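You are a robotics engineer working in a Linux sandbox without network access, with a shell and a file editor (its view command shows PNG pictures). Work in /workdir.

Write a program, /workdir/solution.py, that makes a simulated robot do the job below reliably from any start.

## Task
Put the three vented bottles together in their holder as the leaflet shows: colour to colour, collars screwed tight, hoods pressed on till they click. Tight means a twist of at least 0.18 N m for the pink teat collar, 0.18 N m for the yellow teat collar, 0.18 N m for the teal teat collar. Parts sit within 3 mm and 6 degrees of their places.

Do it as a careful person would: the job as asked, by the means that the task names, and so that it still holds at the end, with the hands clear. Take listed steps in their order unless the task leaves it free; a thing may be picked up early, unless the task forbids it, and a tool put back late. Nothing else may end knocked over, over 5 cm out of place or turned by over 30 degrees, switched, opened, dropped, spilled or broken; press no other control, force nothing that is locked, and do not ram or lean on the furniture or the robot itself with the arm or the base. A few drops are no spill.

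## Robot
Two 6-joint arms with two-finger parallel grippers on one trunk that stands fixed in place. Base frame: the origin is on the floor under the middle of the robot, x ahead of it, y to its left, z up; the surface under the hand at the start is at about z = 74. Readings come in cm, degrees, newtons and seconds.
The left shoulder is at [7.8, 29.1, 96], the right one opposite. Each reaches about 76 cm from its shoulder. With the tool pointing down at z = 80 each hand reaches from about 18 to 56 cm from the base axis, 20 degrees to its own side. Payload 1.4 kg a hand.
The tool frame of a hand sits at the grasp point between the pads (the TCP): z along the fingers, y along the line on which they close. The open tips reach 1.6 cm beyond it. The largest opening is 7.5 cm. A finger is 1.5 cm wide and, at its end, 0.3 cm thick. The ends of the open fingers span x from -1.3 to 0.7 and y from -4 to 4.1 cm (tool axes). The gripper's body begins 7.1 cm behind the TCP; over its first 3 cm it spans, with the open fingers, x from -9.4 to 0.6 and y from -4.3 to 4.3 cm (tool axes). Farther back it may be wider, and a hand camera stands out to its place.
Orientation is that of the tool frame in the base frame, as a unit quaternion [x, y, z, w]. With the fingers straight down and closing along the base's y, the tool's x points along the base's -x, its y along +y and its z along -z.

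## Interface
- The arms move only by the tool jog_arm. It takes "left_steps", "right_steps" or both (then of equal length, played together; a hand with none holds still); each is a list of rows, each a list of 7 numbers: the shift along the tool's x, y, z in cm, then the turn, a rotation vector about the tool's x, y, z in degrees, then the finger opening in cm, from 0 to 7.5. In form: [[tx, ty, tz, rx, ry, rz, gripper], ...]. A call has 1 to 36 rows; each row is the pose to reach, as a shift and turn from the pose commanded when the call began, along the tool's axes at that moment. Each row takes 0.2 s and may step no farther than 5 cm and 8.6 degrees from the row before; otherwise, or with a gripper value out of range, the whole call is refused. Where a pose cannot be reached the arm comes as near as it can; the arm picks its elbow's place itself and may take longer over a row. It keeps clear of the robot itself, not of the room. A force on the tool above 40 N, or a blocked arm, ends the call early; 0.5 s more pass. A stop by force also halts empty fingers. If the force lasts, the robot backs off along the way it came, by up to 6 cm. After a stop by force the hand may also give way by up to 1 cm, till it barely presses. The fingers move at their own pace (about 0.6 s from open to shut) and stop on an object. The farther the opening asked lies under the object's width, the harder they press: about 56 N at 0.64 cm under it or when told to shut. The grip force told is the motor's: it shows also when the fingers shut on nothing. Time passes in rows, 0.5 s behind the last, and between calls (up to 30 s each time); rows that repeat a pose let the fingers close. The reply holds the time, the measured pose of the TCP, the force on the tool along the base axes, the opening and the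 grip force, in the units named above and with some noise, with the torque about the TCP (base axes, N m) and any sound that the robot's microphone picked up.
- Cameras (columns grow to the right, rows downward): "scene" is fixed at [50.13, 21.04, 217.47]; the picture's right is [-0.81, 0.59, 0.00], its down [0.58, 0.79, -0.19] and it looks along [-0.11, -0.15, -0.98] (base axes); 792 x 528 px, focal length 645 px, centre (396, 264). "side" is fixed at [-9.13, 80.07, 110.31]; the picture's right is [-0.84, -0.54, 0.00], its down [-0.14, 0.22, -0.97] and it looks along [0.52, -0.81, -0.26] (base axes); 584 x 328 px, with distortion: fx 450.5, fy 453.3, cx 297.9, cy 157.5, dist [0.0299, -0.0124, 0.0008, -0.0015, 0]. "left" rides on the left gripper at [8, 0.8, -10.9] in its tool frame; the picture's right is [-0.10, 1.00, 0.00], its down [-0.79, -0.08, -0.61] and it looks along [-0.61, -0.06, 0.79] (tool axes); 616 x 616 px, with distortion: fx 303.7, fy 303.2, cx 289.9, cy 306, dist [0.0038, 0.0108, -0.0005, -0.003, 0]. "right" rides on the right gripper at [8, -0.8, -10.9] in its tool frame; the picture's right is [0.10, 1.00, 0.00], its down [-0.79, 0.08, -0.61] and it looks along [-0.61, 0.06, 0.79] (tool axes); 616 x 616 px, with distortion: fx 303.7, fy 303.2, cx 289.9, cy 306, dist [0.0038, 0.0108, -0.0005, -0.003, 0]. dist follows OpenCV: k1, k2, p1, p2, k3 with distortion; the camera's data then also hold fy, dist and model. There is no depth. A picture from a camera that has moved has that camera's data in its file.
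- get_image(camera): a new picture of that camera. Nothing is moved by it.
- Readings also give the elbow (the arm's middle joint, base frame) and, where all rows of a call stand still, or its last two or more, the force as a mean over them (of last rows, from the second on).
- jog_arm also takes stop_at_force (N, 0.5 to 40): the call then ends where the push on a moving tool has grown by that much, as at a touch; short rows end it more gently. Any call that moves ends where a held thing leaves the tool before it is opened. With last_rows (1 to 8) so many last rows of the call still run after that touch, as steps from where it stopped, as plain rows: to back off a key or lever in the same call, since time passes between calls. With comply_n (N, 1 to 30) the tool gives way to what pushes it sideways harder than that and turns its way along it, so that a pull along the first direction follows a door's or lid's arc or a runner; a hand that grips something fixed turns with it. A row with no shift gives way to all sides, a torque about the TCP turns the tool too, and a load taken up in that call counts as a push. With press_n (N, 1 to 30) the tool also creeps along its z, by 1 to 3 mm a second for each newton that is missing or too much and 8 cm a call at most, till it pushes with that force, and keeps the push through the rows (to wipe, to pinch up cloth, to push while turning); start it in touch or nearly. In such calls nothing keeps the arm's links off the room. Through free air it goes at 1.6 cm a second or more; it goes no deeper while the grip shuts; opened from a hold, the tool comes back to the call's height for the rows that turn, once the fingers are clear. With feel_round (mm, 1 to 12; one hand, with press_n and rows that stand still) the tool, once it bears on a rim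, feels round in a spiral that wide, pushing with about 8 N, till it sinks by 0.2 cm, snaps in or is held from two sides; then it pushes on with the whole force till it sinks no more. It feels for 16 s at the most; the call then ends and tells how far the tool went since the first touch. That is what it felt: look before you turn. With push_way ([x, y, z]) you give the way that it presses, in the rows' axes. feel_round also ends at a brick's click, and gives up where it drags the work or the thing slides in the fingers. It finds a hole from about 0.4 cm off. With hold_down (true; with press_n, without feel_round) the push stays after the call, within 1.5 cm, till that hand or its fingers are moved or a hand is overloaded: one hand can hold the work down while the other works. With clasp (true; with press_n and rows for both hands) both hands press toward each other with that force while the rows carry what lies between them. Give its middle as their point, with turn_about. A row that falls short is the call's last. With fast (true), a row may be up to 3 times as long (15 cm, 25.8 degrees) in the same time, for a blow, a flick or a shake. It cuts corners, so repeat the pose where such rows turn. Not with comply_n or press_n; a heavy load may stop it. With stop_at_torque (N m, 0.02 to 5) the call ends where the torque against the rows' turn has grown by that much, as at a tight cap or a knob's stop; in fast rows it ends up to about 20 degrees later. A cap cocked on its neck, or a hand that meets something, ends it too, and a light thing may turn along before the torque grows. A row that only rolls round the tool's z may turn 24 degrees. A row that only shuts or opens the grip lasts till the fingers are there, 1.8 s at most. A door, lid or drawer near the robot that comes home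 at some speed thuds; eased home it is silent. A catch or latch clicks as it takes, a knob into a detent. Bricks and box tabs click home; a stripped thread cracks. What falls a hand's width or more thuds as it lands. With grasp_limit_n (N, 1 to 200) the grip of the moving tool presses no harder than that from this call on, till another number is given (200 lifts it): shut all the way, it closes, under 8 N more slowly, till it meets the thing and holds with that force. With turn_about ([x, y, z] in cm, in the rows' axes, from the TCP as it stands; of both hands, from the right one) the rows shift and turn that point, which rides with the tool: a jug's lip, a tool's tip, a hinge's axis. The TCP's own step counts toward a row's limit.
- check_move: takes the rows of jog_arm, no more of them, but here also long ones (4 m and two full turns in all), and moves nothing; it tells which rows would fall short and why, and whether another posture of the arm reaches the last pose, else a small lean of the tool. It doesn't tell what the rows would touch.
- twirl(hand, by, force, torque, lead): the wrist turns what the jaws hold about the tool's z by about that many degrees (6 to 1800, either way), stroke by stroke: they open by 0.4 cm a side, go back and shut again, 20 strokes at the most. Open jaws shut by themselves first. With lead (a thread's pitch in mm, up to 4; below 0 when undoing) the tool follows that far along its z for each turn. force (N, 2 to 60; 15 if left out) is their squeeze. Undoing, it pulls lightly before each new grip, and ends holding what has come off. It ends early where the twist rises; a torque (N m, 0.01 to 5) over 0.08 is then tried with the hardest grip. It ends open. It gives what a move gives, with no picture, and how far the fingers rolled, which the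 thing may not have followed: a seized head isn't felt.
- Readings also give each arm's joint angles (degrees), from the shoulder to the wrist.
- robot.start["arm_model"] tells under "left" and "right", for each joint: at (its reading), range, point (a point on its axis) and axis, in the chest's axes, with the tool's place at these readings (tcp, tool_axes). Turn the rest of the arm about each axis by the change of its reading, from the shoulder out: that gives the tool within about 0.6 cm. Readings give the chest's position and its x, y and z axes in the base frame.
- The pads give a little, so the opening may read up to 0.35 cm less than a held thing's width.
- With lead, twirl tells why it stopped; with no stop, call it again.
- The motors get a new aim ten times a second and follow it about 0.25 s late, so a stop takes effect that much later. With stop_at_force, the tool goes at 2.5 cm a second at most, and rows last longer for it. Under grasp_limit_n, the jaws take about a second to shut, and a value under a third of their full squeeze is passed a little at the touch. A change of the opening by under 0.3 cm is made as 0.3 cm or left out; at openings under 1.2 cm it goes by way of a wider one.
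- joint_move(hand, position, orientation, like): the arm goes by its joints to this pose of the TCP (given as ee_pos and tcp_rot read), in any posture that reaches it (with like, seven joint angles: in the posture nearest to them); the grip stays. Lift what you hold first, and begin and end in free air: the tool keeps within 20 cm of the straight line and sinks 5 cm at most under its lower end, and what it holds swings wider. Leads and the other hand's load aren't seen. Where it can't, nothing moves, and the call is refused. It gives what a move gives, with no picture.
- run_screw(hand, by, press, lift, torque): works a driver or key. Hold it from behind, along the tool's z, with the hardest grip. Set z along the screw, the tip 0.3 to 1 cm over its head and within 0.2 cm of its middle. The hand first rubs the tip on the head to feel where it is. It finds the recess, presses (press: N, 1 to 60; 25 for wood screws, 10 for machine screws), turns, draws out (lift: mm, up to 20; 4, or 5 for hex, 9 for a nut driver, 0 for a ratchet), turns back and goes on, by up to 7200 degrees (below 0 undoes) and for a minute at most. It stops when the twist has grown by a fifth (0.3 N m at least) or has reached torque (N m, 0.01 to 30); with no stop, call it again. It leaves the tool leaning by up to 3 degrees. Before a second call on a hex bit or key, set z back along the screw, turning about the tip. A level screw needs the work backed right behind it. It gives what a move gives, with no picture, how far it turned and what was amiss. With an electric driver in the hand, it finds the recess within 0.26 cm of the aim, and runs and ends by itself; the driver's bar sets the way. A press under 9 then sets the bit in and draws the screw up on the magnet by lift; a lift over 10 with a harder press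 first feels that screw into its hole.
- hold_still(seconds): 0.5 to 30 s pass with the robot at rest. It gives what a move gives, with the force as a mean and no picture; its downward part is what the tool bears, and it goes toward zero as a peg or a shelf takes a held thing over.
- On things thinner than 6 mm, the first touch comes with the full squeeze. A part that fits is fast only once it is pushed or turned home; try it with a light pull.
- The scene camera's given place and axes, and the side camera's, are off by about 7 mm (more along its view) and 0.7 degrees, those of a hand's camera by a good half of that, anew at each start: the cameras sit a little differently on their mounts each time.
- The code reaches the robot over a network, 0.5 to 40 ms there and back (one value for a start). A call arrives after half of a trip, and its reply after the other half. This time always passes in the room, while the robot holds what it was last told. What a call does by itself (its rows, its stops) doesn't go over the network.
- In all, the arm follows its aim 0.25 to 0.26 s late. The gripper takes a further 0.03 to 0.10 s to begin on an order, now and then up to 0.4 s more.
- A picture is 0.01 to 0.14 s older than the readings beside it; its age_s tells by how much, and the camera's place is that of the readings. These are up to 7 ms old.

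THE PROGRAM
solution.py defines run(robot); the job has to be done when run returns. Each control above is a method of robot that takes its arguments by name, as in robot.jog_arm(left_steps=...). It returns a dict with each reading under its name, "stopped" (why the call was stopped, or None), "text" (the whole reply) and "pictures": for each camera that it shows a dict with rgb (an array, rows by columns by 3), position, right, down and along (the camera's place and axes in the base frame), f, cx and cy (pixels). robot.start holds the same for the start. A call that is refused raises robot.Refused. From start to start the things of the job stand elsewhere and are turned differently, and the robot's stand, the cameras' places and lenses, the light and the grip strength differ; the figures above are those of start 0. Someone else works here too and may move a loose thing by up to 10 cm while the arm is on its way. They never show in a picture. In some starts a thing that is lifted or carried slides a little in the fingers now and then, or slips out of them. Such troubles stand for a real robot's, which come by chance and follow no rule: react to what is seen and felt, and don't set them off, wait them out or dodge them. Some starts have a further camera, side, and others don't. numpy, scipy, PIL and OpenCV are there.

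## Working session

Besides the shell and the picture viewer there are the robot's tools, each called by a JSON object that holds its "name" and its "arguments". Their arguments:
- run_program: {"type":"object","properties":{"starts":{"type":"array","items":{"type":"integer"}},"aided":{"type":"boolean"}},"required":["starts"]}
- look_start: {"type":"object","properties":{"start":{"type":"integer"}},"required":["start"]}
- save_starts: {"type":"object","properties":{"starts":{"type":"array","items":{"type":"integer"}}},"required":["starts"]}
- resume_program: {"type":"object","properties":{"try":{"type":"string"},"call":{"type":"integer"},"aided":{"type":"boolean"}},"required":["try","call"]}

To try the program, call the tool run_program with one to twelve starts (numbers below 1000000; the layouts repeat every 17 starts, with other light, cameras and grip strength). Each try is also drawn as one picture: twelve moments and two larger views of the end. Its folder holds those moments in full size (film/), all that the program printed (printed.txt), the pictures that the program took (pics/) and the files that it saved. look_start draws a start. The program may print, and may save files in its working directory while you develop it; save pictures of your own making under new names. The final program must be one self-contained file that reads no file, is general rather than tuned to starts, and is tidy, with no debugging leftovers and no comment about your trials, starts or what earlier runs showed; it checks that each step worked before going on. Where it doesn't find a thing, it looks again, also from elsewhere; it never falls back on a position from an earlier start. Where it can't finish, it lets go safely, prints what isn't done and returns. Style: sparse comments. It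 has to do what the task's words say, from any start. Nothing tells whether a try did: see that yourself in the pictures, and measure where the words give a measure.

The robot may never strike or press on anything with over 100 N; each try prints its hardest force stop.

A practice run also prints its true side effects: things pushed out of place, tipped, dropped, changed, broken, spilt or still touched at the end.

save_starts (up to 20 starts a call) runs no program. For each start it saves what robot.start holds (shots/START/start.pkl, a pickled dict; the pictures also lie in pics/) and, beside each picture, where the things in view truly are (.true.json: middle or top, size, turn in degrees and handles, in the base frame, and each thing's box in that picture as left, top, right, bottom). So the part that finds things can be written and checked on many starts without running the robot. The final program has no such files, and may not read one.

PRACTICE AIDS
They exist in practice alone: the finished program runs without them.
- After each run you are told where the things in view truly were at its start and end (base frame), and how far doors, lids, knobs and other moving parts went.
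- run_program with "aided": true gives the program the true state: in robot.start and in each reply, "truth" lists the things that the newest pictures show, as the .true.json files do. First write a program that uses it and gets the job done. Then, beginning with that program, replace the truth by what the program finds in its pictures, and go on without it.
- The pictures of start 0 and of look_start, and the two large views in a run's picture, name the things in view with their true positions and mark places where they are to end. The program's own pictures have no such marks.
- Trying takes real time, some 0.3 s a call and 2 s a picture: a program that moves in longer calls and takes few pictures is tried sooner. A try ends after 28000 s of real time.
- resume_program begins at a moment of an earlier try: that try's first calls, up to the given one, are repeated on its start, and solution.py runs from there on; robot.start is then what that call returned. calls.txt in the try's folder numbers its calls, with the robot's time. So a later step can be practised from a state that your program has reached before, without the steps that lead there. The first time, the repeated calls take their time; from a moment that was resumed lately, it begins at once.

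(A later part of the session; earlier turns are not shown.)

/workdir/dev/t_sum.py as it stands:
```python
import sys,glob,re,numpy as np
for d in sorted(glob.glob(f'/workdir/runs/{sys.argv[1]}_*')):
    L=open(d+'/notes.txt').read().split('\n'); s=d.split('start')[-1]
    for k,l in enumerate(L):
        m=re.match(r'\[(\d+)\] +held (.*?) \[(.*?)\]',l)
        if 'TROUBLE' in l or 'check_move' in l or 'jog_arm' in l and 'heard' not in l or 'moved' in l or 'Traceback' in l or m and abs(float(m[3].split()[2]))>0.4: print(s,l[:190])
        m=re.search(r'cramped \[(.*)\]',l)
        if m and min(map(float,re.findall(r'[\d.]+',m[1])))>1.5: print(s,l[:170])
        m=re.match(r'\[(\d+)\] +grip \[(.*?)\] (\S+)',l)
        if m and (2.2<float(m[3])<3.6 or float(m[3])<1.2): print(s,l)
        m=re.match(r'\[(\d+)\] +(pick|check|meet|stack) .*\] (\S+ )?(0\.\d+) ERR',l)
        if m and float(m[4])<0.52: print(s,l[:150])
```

{"name": "run_program", "arguments": {"starts": [72,73,77,78,79,80,81,82,83,84,85,89], "aided": true}}

```text
start 72: the program ran to its end; ended at 1227 s after 722 calls; force stops 0; side effects: none; picture: runs/033_start72/film.png
truly, at the start (base frame, cm): bottle holder middle [46.0, 1.9, 75.8], turned -60.0 degrees; pink vented bottle middle [39.8, 20.4, 79.2], turned -75.0 degrees; vent tube middle [55.2, 36.4, 80.2], turned -105.0 degrees; yellow vented bottle middle [36.0, 28.1, 79.2], turned -82.0 degrees; vent tube middle [53.8, 31.1, 80.2], turned -105.0 degrees; teal vented bottle middle [28.3, 41.2, 79.2], turned -102.0 degrees; vent tube middle [52.3, 25.8, 80.2], turned -105.0 degrees; pink teat collar middle [31.4, -34.8, 76.6], turned 14.0 degrees; pink bottle hood middle [51.0, -18.3, 76.3], turned 9.0 degrees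; yellow teat collar middle [29.1, -12.0, 76.6], turned -24.0 degrees; yellow bottle hood middle [52.4, -36.1, 76.3], turned -13.0 degrees; teal teat collar middle [36.0, -19.6, 76.6], turned 7.0 degrees; teal bottle hood middle [59.3, -21.5, 76.3], turned -23.0 degrees; drying stand middle [53.8, 31.1, 78.8], turned -105.0 degrees; leaflet middle [76.4, 10.8, 87.3], turned -82.0 degrees
truly, at the end (base frame, cm): bottle holder middle [46.0, 1.9, 75.8], turned -60.0 degrees; pink vented bottle middle [41.9, 8.9, 80.3], turned -115.0 degrees; vent tube middle [42.0, 8.8, 82.0], turned -157.0 degrees; yellow vented bottle middle [45.8, 1.9, 80.3], turned 162.0 degrees; vent tube middle [50.0, -5.1, 82.0], turned -137.0 degrees; teal vented bottle middle [50.0, -5.0, 80.3], turned -128.0 degrees; vent tube middle [45.7, 1.9, 82.0], turned 133.0 degrees; pink teat collar middle [41.9, 8.9, 86.9], turned -153.0 degrees; pink bottle hood middle [41.9, 8.9, 88.0], turned 70.0 degrees; yellow teat collar middle [45.8, 1.9, 86.9], turned 15.0 degrees; yellow bottle hood middle [45.8, 1.9, 88.0], turned 72.0 degrees; teal teat collar middle [50.0, -5.0, 86.9], turned -132.0 degrees; teal bottle hood middle [50.0, -5.0, 88.0], turned 37.0 degrees; drying stand middle [53.8, 31.2, 78.8], turned -105.0 degrees
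A step went wrong: the yellow collar has not come tight.
All three bottles are put together.

start 73: the program ran to its end; ended at 1106 s after 654 calls; force stops 0; side effects: none; picture: runs/033_start73/film.png
truly, at the start (base frame, cm): bottle holder middle [42.6, 4.7, 75.8], turned -97.0 degrees; pink vented bottle middle [36.6, 37.0, 79.2], turned -103.0 degrees; vent tube middle [48.6, 33.7, 80.2], turned -76.0 degrees; yellow vented bottle middle [25.0, 21.6, 79.2], turned -60.0 degrees; vent tube middle [50.0, 28.3, 80.2], turned -76.0 degrees; teal vented bottle middle [26.6, 35.7, 79.2], turned -59.0 degrees; vent tube middle [51.4, 23.0, 80.2], turned -76.0 degrees; pink teat collar middle [25.1, -35.2, 76.6], turned 37.0 degrees; pink bottle hood middle [54.4, -17.4, 76.3], turned 24.0 degrees; yellow teat collar middle [29.6, -13.3, 76.6], turned 7.0 degrees; yellow bottle hood middle [35.1, -29.3, 76.3], turned -1.0 degrees; teal teat collar middle [26.7, -21.7, 76.6], turned 5.0 degrees; teal bottle hood middle [54.8, -24.4, 76.3], turned 0.0 degrees; drying stand middle [50.0, 28.3, 78.8], turned -76.0 degrees; leaflet middle [70.3, 0.0, 87.3], turned -92.0 degrees
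truly, at the end (base frame, cm): bottle holder middle [42.6, 4.7, 75.8], turned -97.0 degrees; pink vented bottle middle [43.5, 12.7, 80.3], turned 118.0 degrees; vent tube middle [41.6, -3.2, 82.0], turned -107.0 degrees; yellow vented bottle middle [42.4, 4.7, 80.3], turned -127.0 degrees; vent tube middle [42.5, 4.7, 82.0], turned -154.0 degrees; teal vented bottle middle [41.6, -3.2, 80.3], turned -173.0 degrees; vent tube middle [43.5, 12.7, 82.0], turned -160.0 degrees; pink teat collar middle [43.5, 12.7, 86.9], turned -152.0 degrees; pink bottle hood middle [43.5, 12.7, 88.0], turned -2.0 degrees; yellow teat collar middle [42.4, 4.7, 86.9], turned 61.0 degrees; yellow bottle hood middle [42.4, 4.7, 88.0], turned 40.0 degrees; teal teat collar middle [41.6, -3.2, 86.9], turned 110.0 degrees; teal bottle hood middle [41.6, -3.2, 88.0], turned 29.0 degrees; drying stand middle [49.9, 28.5, 78.8], turned -76.0 degrees
All three bottles are put together.

start 77: the program ran to its end; ended at 1078 s after 644 calls; force stops 0; side effects: none; picture: runs/033_start77/film.png
truly, at the start (base frame, cm): bottle holder middle [39.5, 4.2, 75.8], turned -81.0 degrees; pink vented bottle middle [37.9, 37.9, 79.2], turned -99.0 degrees; vent tube middle [53.9, 41.4, 80.2], turned -99.0 degrees; yellow vented bottle middle [40.5, 29.8, 79.2], turned -101.0 degrees; vent tube middle [53.0, 36.0, 80.2], turned -99.0 degrees; teal vented bottle middle [28.1, 25.1, 79.2], turned -75.0 degrees; vent tube middle [52.2, 30.5, 80.2], turned -99.0 degrees; pink teat collar middle [24.5, -27.8, 76.6], turned -7.0 degrees; pink bottle hood middle [42.4, -14.2, 76.3], turned -4.0 degrees; yellow teat collar middle [25.0, -13.4, 76.6], turned 2.0 degrees;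 yellow bottle hood middle [32.0, -29.1, 76.3], turned -26.0 degrees; teal teat collar middle [22.5, -21.1, 76.6], turned -3.0 degrees; teal bottle hood middle [50.7, -17.5, 76.3], turned 9.0 degrees; drying stand middle [53.0, 36.0, 78.8], turned -99.0 degrees
truly, at the end (base frame, cm): bottle holder middle [39.5, 4.2, 75.8], turned -81.0 degrees; pink vented bottle middle [38.2, 12.2, 80.3], turned 159.0 degrees; vent tube middle [38.2, 12.2, 82.0], turned 179.0 degrees; yellow vented bottle middle [39.4, 4.2, 80.3], turned -156.0 degrees; vent tube middle [39.3, 4.2, 82.0], turned 158.0 degrees; teal vented bottle middle [40.8, -3.6, 80.3], turned -51.0 degrees; vent tube middle [40.8, -3.5, 82.0], turned -148.0 degrees; pink teat collar middle [38.2, 12.2, 86.9], turned 57.0 degrees; pink bottle hood middle [38.2, 12.2, 88.0], turned 2.0 degrees; yellow teat collar middle [39.4, 4.2, 86.9], turned 62.0 degrees; yellow bottle hood middle [39.4, 4.2, 88.0], turned 9.0 degrees; teal teat collar middle [40.8, -3.6, 86.9], turned 83.0 degrees; teal bottle hood middle [40.8, -3.6, 88.0], turned 50.0 degrees; drying stand middle [53.0, 36.0, 78.8], turned -99.0 degrees
All three bottles are put together.

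start 78: the program ran to its end; ended at 1502 s after 965 calls; force stops 0; side effects: none; picture: runs/033_start78/film.png
truly, at the start (base frame, cm): bottle holder middle [41.1, 3.3, 75.8], turned -85.0 degrees; pink vented bottle middle [42.7, 29.6, 79.2], turned -110.0 degrees; vent tube middle [52.1, 38.6, 80.2], turned -91.0 degrees; yellow vented bottle middle [34.5, 23.6, 79.2], turned -122.0 degrees; vent tube middle [52.0, 33.1, 80.2], turned -91.0 degrees; teal vented bottle middle [30.4, 36.6, 79.2], turned -41.0 degrees; vent tube middle [52.0, 27.6, 80.2], turned -91.0 degrees; pink teat collar middle [25.2, -28.8, 76.6], turned 9.0 degrees; pink bottle hood middle [50.6, -11.8, 76.3], turned -2.0 degrees; yellow teat collar middle [27.6, -13.9, 76.6], turned -23.0 degrees; yellow bottle hood middle [44.7, -32.7, 76.3], turned 23.0 degrees; teal teat collar middle [37.0, -18.0, 76.6], turned -34.0 degrees; teal bottle hood middle [54.6, -24.0, 76.3], turned 19.0 degrees; drying stand middle [52.0, 33.1, 78.8], turned -91.0 degrees
truly, at the end (base frame, cm): bottle holder middle [41.1, 3.3, 75.8], turned -85.0 degrees; pink vented bottle middle [40.4, 11.4, 80.3], turned 160.0 degrees; vent tube middle [40.5, 11.4, 82.0], turned -176.0 degrees; yellow vented bottle middle [41.1, 3.3, 80.3], turned 160.0 degrees; vent tube middle [41.9, -4.6, 82.0], turned -178.0 degrees; teal vented bottle middle [41.9, -4.6, 80.3], turned 177.0 degrees; vent tube middle [41.1, 3.3, 82.0], turned -161.0 degrees; pink teat collar middle [40.4, 11.4, 86.9], turned 70.0 degrees; pink bottle hood middle [40.4, 11.4, 88.0], turned 47.0 degrees; yellow teat collar middle [41.1, 3.3, 86.9], turned 54.0 degrees; yellow bottle hood middle [41.1, 3.3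, 88.0], turned 103.0 degrees; teal teat collar middle [41.9, -4.6, 86.9], turned 55.0 degrees; teal bottle hood middle [54.6, -24.0, 76.3], turned 19.0 degrees; drying stand middle [52.0, 33.3, 78.8], turned -91.0 degrees
A step went wrong: the right hand stopped short: stopped in row 9 (right hand): the held thing left the tool; the commanded pose is now the measured one.
A step went wrong: the teal bottle is nowhere to be seen.
A step went wrong: the teal bottle is nowhere to be seen.
A step went wrong: the teal bottle is nowhere to be seen.
A step went wrong: the teal bottle is nowhere to be seen.
A step went wrong: the teal bottle is nowhere to be seen.
Not done: the teal bottle is not in its place; the teal collar is not fastened; the teal hood is not in its place.

start 79: the program ran to its end; ended at 1086 s after 628 calls; force stops 0; side effects: none; picture: runs/033_start79/film.png
truly, at the start (base frame, cm): bottle holder middle [37.4, 3.8, 75.8], turned -101.0 degrees; pink vented bottle middle [43.2, 35.8, 79.2], turned -133.0 degrees; vent tube middle [53.1, 38.7, 80.2], turned -78.0 degrees; yellow vented bottle middle [35.5, 21.0, 79.2], turned -81.0 degrees; vent tube middle [54.3, 33.3, 80.2], turned -78.0 degrees; teal vented bottle middle [29.6, 40.6, 79.2], turned -86.0 degrees; vent tube middle [55.5, 27.9, 80.2], turned -78.0 degrees; pink teat collar middle [41.8, -25.5, 76.6], turned -11.0 degrees; pink bottle hood middle [40.9, -15.4, 76.3], turned -5.0 degrees; yellow teat collar middle [26.4, -15.1, 76.6], turned 31.0 degrees; yellow bottle hood middle [48.9, -34.5, 76.3], turned -16.0 degrees; teal teat collar middle [22.6, -22.8, 76.6], turned 0.0 degrees; teal bottle hood middle [60.8, -13.8, 76.3], turned 13.0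 degrees; drying stand middle [54.3, 33.3, 78.8], turned -78.0 degrees
truly, at the end (base frame, cm): bottle holder middle [37.4, 3.8, 75.8], turned -101.0 degrees; pink vented bottle middle [38.9, 11.7, 80.3], turned 104.0 degrees; vent tube middle [37.3, 3.9, 82.0], turned 163.0 degrees; yellow vented bottle middle [37.3, 3.9, 80.3], turned 173.0 degrees; vent tube middle [36.0, -4.1, 82.0], turned -115.0 degrees; teal vented bottle middle [36.0, -4.1, 80.3], turned 159.0 degrees; vent tube middle [38.8, 11.8, 82.0], turned -158.0 degrees; pink teat collar middle [38.9, 11.7, 86.9], turned 168.0 degrees; pink bottle hood middle [38.9, 11.7, 88.0], turned 15.0 degrees; yellow teat collar middle [37.3, 3.9, 86.9], turned 69.0 degrees; yellow bottle hood middle [37.3, 3.9, 88.0], turned 28.0 degrees; teal teat collar middle [36.0, -4.1, 86.9], turned 54.0 degrees; teal bottle hood middle [36.0, -4.1, 88.0], turned 28.0 degrees; drying stand middle [54.2, 33.4, 78.8], turned -77.0 degrees
All three bottles are put together.

start 80: the program ran to its end; ended at 1113 s after 651 calls; force stops 0; side effects: none; picture: runs/033_start80/film.png
truly, at the start (base frame, cm): bottle holder middle [44.2, 2.2, 75.8], turned -111.0 degrees; pink vented bottle middle [37.6, 37.0, 79.2], turned -96.0 degrees; vent tube middle [57.6, 34.3, 80.2], turned -96.0 degrees; yellow vented bottle middle [29.5, 25.3, 79.2], turned -110.0 degrees; vent tube middle [57.0, 28.8, 80.2], turned -96.0 degrees; teal vented bottle middle [30.3, 39.3, 79.2], turned -88.0 degrees; vent tube middle [56.4, 23.4, 80.2], turned -96.0 degrees; pink teat collar middle [28.4, -33.9, 76.6], turned -20.0 degrees; pink bottle hood middle [47.8, -16.0, 76.3], turned 15.0 degrees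; yellow teat collar middle [32.4, -17.0, 76.6], turned 1.0 degrees; yellow bottle hood middle [46.4, -32.3, 76.3], turned -1.0 degrees; teal teat collar middle [36.7, -24.1, 76.6], turned -9.0 degrees; teal bottle hood middle [55.6, -26.3, 76.3], turned -16.0 degrees; drying stand middle [57.0, 28.8, 78.8], turned -96.0 degrees
truly, at the end (base frame, cm): bottle holder middle [44.1, 2.2, 75.8], turned -111.0 degrees; pink vented bottle middle [47.0, 9.6, 80.3], turned -172.0 degrees; vent tube middle [46.9, 9.6, 82.0], turned -122.0 degrees; yellow vented bottle middle [44.1, 2.2, 80.3], turned 138.0 degrees; vent tube middle [41.4, -5.3, 82.0], turned -166.0 degrees; teal vented bottle middle [41.3, -5.3, 80.3], turned -121.0 degrees; vent tube middle [44.1, 2.2, 82.0], turned 158.0 degrees; pink teat collar middle [47.0, 9.6, 86.9], turned -176.0 degrees; pink bottle hood middle [47.0, 9.6, 88.0], turned 41.0 degrees; yellow teat collar middle [44.1, 2.2, 86.9], turned 103.0 degrees; yellow bottle hood middle [44.1, 2.2, 88.0], turned 33.0 degrees; teal teat collar middle [41.3, -5.3, 86.9], turned 105.0 degrees; teal bottle hood middle [41.3, -5.3, 88.0], turned 5.0 degrees; drying stand middle [57.0, 29.0, 78.8], turned -96.0 degrees
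All three bottles are put together.

start 81: the program ran to its end; ended at 1147 s after 673 calls; force stops 0; side effects: none; picture: runs/033_start81/film.png
truly, at the start (base frame, cm): bottle holder middle [41.8, 5.5, 75.8], turned -108.0 degrees; pink vented bottle middle [42.1, 35.9, 79.2], turned -151.0 degrees; vent tube middle [59.0, 37.0, 80.2], turned -73.0 degrees; yellow vented bottle middle [33.0, 24.1, 79.2], turned -80.0 degrees; vent tube middle [60.6, 31.7, 80.2], turned -73.0 degrees; teal vented bottle middle [26.0, 32.3, 79.2], turned -44.0 degrees; vent tube middle [62.2, 26.5, 80.2], turned -73.0 degrees; pink teat collar middle [29.5, -31.6, 76.6], turned 13.0 degrees; pink bottle hood middle [50.0, -17.6, 76.3], turned 13.0 degrees; yellow teat collar middle [27.9, -16.4, 76.6], turned 9.0 degrees; yellow bottle hood middle [44.6, -35.9, 76.3], turned 38.0 degrees; teal teat collar middle [38.3, -18.4, 76.6], turned -28.0 degrees; teal bottle hood middle [40.6, -26.0, 76.3], turned 4.0 degrees; drying stand middle [60.6, 31.7, 78.8], turned -73.0 degrees; leaflet middle [69.4, -6.8, 87.3], turned -76.0 degrees
truly, at the end (base frame, cm): bottle holder middle [41.8, 5.5, 75.8], turned -108.0 degrees; pink vented bottle middle [44.3, 13.1, 80.3], turned 53.0 degrees; vent tube middle [44.3, 13.0, 82.0], turned 170.0 degrees; yellow vented bottle middle [41.7, 5.5, 80.3], turned 164.0 degrees; vent tube middle [39.4, -2.1, 82.0], turned -153.0 degrees; teal vented bottle middle [39.4, -2.2, 80.3], turned 177.0 degrees; vent tube middle [41.7, 5.5, 82.0], turned -179.0 degrees; pink teat collar middle [44.3, 13.1, 86.9], turned 139.0 degrees; pink bottle hood middle [44.3, 13.1, 88.0], turned 56.0 degrees; yellow teat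 collar middle [41.7, 5.5, 86.9], turned 39.0 degrees; yellow bottle hood middle [41.7, 5.5, 88.0], turned 82.0 degrees; teal teat collar middle [39.4, -2.2, 86.9], turned 132.0 degrees; teal bottle hood middle [39.4, -2.2, 88.0], turned 28.0 degrees; drying stand middle [60.1, 32.1, 78.8], turned -74.0 degrees
A step went wrong: the right hand does not see the pink place.
All three bottles are put together.

start 82: the program ran to its end; ended at 1131 s after 653 calls; force stops 0; side effects: none; picture: runs/033_start82/film.png
truly, at the start (base frame, cm): bottle holder middle [38.7, 3.3, 75.8], turned -110.0 degrees; pink vented bottle middle [37.4, 35.3, 79.2], turned -127.0 degrees; vent tube middle [59.8, 38.9, 80.2], turned -118.0 degrees; yellow vented bottle middle [36.0, 21.0, 79.2], turned -93.0 degrees; vent tube middle [57.2, 34.1, 80.2], turned -118.0 degrees; teal vented bottle middle [28.7, 35.9, 79.2], turned -71.0 degrees; vent tube middle [54.6, 29.2, 80.2], turned -118.0 degrees; pink teat collar middle [26.7, -35.1, 76.6], turned 5.0 degrees; pink bottle hood middle [46.7, -14.1, 76.3], turned 33.0 degrees; yellow teat collar middle [36.4, -15.8, 76.6], turned 7.0 degrees; yellow bottle hood middle [33.6, -31.5, 76.3], turned -12.0 degrees; teal teat collar middle [24.0, -22.8, 76.6], turned 31.0 degrees; teal bottle hood middle [42.8, -23.3, 76.3], turned -24.0 degrees; leaflet middle [68.4, -1.1, 87.3], turned -98.0 degrees; drying stand middle [57.2, 34.1, 78.8], turned -118.0 degrees
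truly, at the end (base frame, cm): bottle holder middle [38.7, 3.3, 75.8], turned -110.0 degrees; pink vented bottle middle [41.4, 10.8, 80.3], turned 78.0 degrees; vent tube middle [41.3, 10.8, 82.0], turned 129.0 degrees; yellow vented bottle middle [38.6, 3.3, 80.3], turned 140.0 degrees; vent tube middle [38.6, 3.2, 82.0], turned 124.0 degrees; teal vented bottle middle [35.9, -4.3, 80.3], turned 158.0 degrees; vent tube middle [36.0, -4.3, 82.0], turned 140.0 degrees; pink teat collar middle [41.4, 10.8, 86.9], turned 26.0 degrees; pink bottle hood middle [41.4, 10.8, 88.0], turned 51.0 degrees; yellow teat collar middle [38.6, 3.3, 86.9], turned 26.0 degrees; yellow bottle hood middle [38.6, 3.3, 88.0], turned 35.0 degrees; teal teat collar middle [35.9, -4.3, 86.9], turned 88.0 degrees; teal bottle hood middle [35.9, -4.3, 88.0], turned -3.0 degrees; drying stand middle [57.3, 34.2, 78.8], turned -118.0 degrees
All three bottles are put together.

start 83: the program ran to its end; ended at 1112 s after 645 calls; force stops 0; side effects: none; picture: runs/033_start83/film.png
truly, at the start (base frame, cm): bottle holder middle [43.5, 0.2, 75.8], turned -62.0 degrees; pink vented bottle middle [39.7, 37.2, 79.2], turned -96.0 degrees; vent tube middle [49.2, 38.5, 80.2], turned -93.0 degrees; yellow vented bottle middle [38.5, 22.5, 79.2], turned -117.0 degrees; vent tube middle [48.9, 33.1, 80.2], turned -93.0 degrees; teal vented bottle middle [25.5, 27.8, 79.2], turned -41.0 degrees; vent tube middle [48.6, 27.6, 80.2], turned -93.0 degrees; pink teat collar middle [32.3, -34.2, 76.6], turned 21.0 degrees; pink bottle hood middle [51.8, -16.8, 76.3], turned 5.0 degrees; yellow teat collar middle [28.9, -14.5, 76.6], turned -18.0 degrees; yellow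 bottle hood middle [49.5, -32.3, 76.3], turned -27.0 degrees; teal teat collar middle [32.6, -22.0, 76.6], turned -2.0 degrees; teal bottle hood middle [61.1, -22.7, 76.3], turned 22.0 degrees; drying stand middle [48.9, 33.1, 78.8], turned -93.0 degrees
truly, at the end (base frame, cm): bottle holder middle [43.5, 0.2, 75.8], turned -62.0 degrees; pink vented bottle middle [39.5, 7.2, 80.3], turned -153.0 degrees; vent tube middle [43.4, 0.2, 82.0], turned 171.0 degrees; yellow vented bottle middle [43.4, 0.1, 80.3], turned -158.0 degrees; vent tube middle [39.6, 7.2, 82.0], turned -141.0 degrees; teal vented bottle middle [47.2, -6.9, 80.3], turned -81.0 degrees; vent tube middle [47.2, -6.9, 82.0], turned 119.0 degrees; pink teat collar middle [39.5, 7.2, 86.9], turned -155.0 degrees; pink bottle hood middle [39.5, 7.2, 88.0], turned 67.0 degrees; yellow teat collar middle [43.4, 0.1, 86.9], turned 64.0 degrees; yellow bottle hood middle [43.4, 0.1, 88.0], turned 56.0 degrees; teal teat collar middle [47.2, -6.9, 86.9], turned 79.0 degrees; teal bottle hood middle [47.2, -6.9, 88.0], turned 85.0 degrees; drying stand middle [48.8, 33.1, 78.8], turned -94.0 degrees
All three bottles are put together.

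start 84: the program ran to its end; ended at 1048 s after 616 calls; force stops 0; side effects: none; picture: runs/033_start84/film.png
truly, at the start (base frame, cm): bottle holder middle [39.5, 1.0, 75.8], turned -93.0 degrees; pink vented bottle middle [40.1, 25.7, 79.2], turned -84.0 degrees; vent tube middle [52.4, 36.6, 80.2], turned -97.0 degrees; yellow vented bottle middle [30.3, 21.3, 79.2], turned -56.0 degrees; vent tube middle [51.8, 31.1, 80.2], turned -97.0 degrees; teal vented bottle middle [36.8, 35.3, 79.2], turned -67.0 degrees; vent tube middle [51.1, 25.7, 80.2], turned -97.0 degrees; pink teat collar middle [33.6, -33.2, 76.6], turned 30.0 degrees; pink bottle hood middle [52.9, -17.7, 76.3], turned 28.0 degrees; yellow teat collar middle [24.3, -14.1, 76.6], turned -14.0 degrees; yellow bottle hood middle [52.4, -34.3, 76.3], turned 23.0 degrees; teal teat collar middle [37.2, -20.0, 76.6], turned 17.0 degrees; teal bottle hood middle [49.3, -27.0, 76.3], turned 11.0 degrees; drying stand middle [51.8, 31.1, 78.8], turned -97.0 degrees
truly, at the end (base frame, cm): bottle holder middle [39.4, 1.0, 75.8], turned -93.0 degrees; pink vented bottle middle [39.8, 9.1, 80.3], turned -173.0 degrees; vent tube middle [39.9, 9.1, 82.0], turned 176.0 degrees; yellow vented bottle middle [39.4, 0.9, 80.3], turned -101.0 degrees; vent tube middle [39.4, 0.9, 82.0], turned 178.0 degrees; teal vented bottle middle [39.1, -6.9, 80.3], turned -120.0 degrees; vent tube middle [39.0, -6.9, 82.0], turned -165.0 degrees; pink teat collar middle [39.8, 9.1, 86.9], turned 159.0 degrees; pink bottle hood middle [39.8, 9.1, 88.0], turned 63.0 degrees; yellow teat collar middle [39.4, 0.9, 86.9], turned 46.0 degrees; yellow bottle hood middle [39.4, 0.9, 88.0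], turned 111.0 degrees; teal teat collar middle [39.1, -6.9, 86.9], turned 165.0 degrees; teal bottle hood middle [39.1, -6.9, 88.0], turned 53.0 degrees; drying stand middle [51.5, 31.2, 78.8], turned -97.0 degrees
All three bottles are put together.

start 85: the program ran to its end; ended at 1145 s after 660 calls; force stops 0; side effects: none; picture: runs/033_start85/film.png
truly, at the start (base frame, cm): bottle holder middle [43.8, 3.2, 75.8], turned -118.0 degrees; pink vented bottle middle [38.4, 27.5, 79.2], turned -104.0 degrees; vent tube middle [47.6, 40.5, 80.2], turned -91.0 degrees; yellow vented bottle middle [26.8, 21.9, 79.2], turned -70.0 degrees; vent tube middle [47.6, 35.0, 80.2], turned -91.0 degrees; teal vented bottle middle [25.9, 36.5, 79.2], turned -63.0 degrees; vent tube middle [47.5, 29.5, 80.2], turned -91.0 degrees; pink teat collar middle [22.6, -25.9, 76.6], turned -4.0 degrees; pink bottle hood middle [42.6, -14.4, 76.3], turned -16.0 degrees; yellow teat collar middle [31.8, -15.1, 76.6], turned 30.0 degrees; yellow bottle hood middle [50.1, -35.3, 76.3], turned -37.0 degrees; teal teat collar middle [31.9, -26.9, 76.6], turned -22.0 degrees; teal bottle hood middle [52.9, -21.4, 76.3], turned 18.0 degrees; drying stand middle [47.6, 35.0, 78.8], turned -91.0 degrees; leaflet middle [68.9, 6.5, 87.3], turned -86.0 degrees
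truly, at the end (base frame, cm): bottle holder middle [43.8, 3.2, 75.8], turned -118.0 degrees; pink vented bottle middle [47.5, 10.2, 80.3], turned 178.0 degrees; vent tube middle [43.9, 3.2, 82.0], turned 135.0 degrees; yellow vented bottle middle [43.8, 3.3, 80.3], turned -171.0 degrees; vent tube middle [39.9, -3.8, 82.0], turned 130.0 degrees; teal vented bottle middle [40.0, -3.9, 80.3], turned 159.0 degrees; vent tube middle [47.4, 10.3, 82.0], turned -116.0 degrees; pink teat collar middle [47.5, 10.2, 86.9], turned 51.0 degrees; pink bottle hood middle [47.5, 10.2, 88.0], turned -25.0 degrees; yellow teat collar middle [43.8, 3.3, 86.9], turned 144.0 degrees; yellow bottle hood middle [43.8, 3.3, 88.0], turned 1.0 degrees; teal teat collar middle [40.0, -3.9, 86.9], turned 89.0 degrees; teal bottle hood middle [40.0, -3.9, 88.0], turned 36.0 degrees; drying stand middle [47.2, 35.2, 78.8], turned -91.0 degrees
All three bottles are put together.

start 89: the program ran to its end; ended at 1146 s after 673 calls; force stops 0; side effects: none; picture: runs/033_start89/film.png
truly, at the start (base frame, cm): bottle holder middle [46.0, 1.9, 75.8], turned -60.0 degrees; pink vented bottle middle [39.8, 20.4, 79.2], turned -75.0 degrees; vent tube middle [55.2, 36.4, 80.2], turned -105.0 degrees; yellow vented bottle middle [36.0, 28.1, 79.2], turned -82.0 degrees; vent tube middle [53.8, 31.1, 80.2], turned -105.0 degrees; teal vented bottle middle [28.3, 41.2, 79.2], turned -102.0 degrees; vent tube middle [52.3, 25.8, 80.2], turned -105.0 degrees; pink teat collar middle [31.4, -34.8, 76.6], turned 14.0 degrees; pink bottle hood middle [51.0, -18.3, 76.3], turned 9.0 degrees; yellow teat collar middle [29.1, -12.0, 76.6], turned -24.0 degrees;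 yellow bottle hood middle [52.4, -36.1, 76.3], turned -13.0 degrees; teal teat collar middle [36.0, -19.6, 76.6], turned 7.0 degrees; teal bottle hood middle [59.3, -21.5, 76.3], turned -23.0 degrees; drying stand middle [53.8, 31.1, 78.8], turned -105.0 degrees
truly, at the end (base frame, cm): bottle holder middle [46.0, 1.9, 75.8], turned -60.0 degrees; pink vented bottle middle [41.9, 8.9, 80.3], turned -106.0 degrees; vent tube middle [41.9, 8.8, 82.0], turned -161.0 degrees; yellow vented bottle middle [45.9, 1.8, 80.3], turned -107.0 degrees; vent tube middle [49.9, -4.9, 82.0], turned -58.0 degrees; teal vented bottle middle [50.0, -5.0, 80.3], turned -133.0 degrees; vent tube middle [45.9, 1.9, 82.0], turned -139.0 degrees; pink teat collar middle [41.9, 8.9, 86.9], turned 176.0 degrees; pink bottle hood middle [41.9, 8.9, 88.0], turned 80.0 degrees; yellow teat collar middle [45.9, 1.8, 86.9], turned 107.0 degrees; yellow bottle hood middle [45.9, 1.8, 88.0], turned 84.0 degrees; teal teat collar middle [50.0, -5.0, 86.9], turned -134.0 degrees; teal bottle hood middle [50.0, -5.0, 88.0], turned 39.0 degrees; drying stand middle [53.8, 31.2, 78.8], turned -105.0 degrees
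All three bottles are put together.
```

```bash
cd /workdir; ls; ls dev; python3 dev/t_sum.py 033 | head -100
```

```text
__pycache__
dev
dev_020
dev_026
final_a.py
pics
runs
shots
solution.py
start0
view
dbg.py
ed.py
final.sh
load.py
main.py
mk.sh
mont.py
mount.pkl
old
p1_geom.py
p2_view.py
p3_holder.py
p4_arm.py
p5_rig.py
p6_parts.py
p7_scene.py
p8_job.py
pfit.py
t_a.py
t_det.py
t_e.py
t_end.py
t_guard.py
t_held.py
t_pairs.py
t_pf.py
t_plan.py
t_seat.py
t_show.py
t_sum.py
x_back.py
x_guard.py
72 [317]    pick yellow collar [ 1.22  0.09 -0.46] 0.14 ERR [ 0.93  1.46 -0.49] tilt 0
72 [420] TROUBLE the yellow collar has not come tight
72 [541]       way left [ 33.24  10.23 102.53] cramped [(2.2), (3.3), (5.3), (4.0), (4.2), (3.5)]
77 [482]       way left [22.81  0.25 94.  ] cramped [(5.4), (11.2), (14.8), (17.1), (17.7), (16.0), (2.6)]
78 [73]       held teal bottle [-0.2  -0.01 -0.66] [-1.55  0.59] [1.48, 1.38] ERR [-0.07 -0.12  0.12] tilt 3
78 [470] jog_arm stopped in row 9 (right hand): the held thing left the tool; the commanded pose is now the measured one
78 [470] TROUBLE the right hand stopped short: stopped in row 9 (right hand): the held thing left the tool; the commanded pose is now the measured one
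78 [548] TROUBLE the teal bottle is nowhere to be seen
78 [622] TROUBLE the teal bottle is nowhere to be seen
78 [696] TROUBLE the teal bottle is nowhere to be seen
78 [790] TROUBLE the teal bottle is nowhere to be seen
78 [864] TROUBLE the teal bottle is nowhere to be seen
79 [226]       moved pink collar [ 6.77 -3.3  -0.09] 0.88 ERR [-0.62  0.14 -0.11] tilt 0
79 [464]       way left [26.21 -2.12 94.87] cramped [(8.9), (10.7), (12.3), (16.9), (24.1), (28.7), (1.7)]
79 [476]       way left [ 28.  40. 101.] cramped [(9.2), (11.0), (12.4), (17.2), (24.4), (29.0), (1.7)]
80 [240]       moved teal collar [ 0.54 -2.04  0.09] 0.81 ERR [ 0.26 -0.66  0.06] tilt 0
80 [336]    pick yellow collar [-0.5  -0.33  0.01] 0.11 ERR [-0.84  0.54 -0.02] tilt 0
81 [309] TROUBLE the right hand does not see the pink place
82 [303]       way right [ 28. -40. 101.] cramped [(4.9), (8.0), (11.9), (16.1), (18.5), (20.4), (1.8)]
82 [563]       moved yellow hood [ 5.23 -4.3   0.1 ] 0.95 ERR [ 0.29 -0.17  0.1 ] tilt 0
84 [393]    pick teal collar [-0.44 -0.   -0.06] 0.13 ERR [-0.73  0.72 -0.09] tilt 0
85 [139] jog_arm stopped in row 1 (left hand): the held thing left the tool; the commanded pose is now the measured one
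85 [318]    pick yellow collar [ 0.47  0.15 -0.61] 0.09 ERR [-0.05  1.29 -0.64] tilt 0
85 [332]       moved yellow collar [-3.58 -5.45  0.04] 0.78 ERR [-0.09 -0.2   0.01] tilt 0
89 [235]       moved pink collar [ 5.12 -0.1   0.31] 0.88 ERR [ 0.42 -0.61  0.28] tilt 0
```

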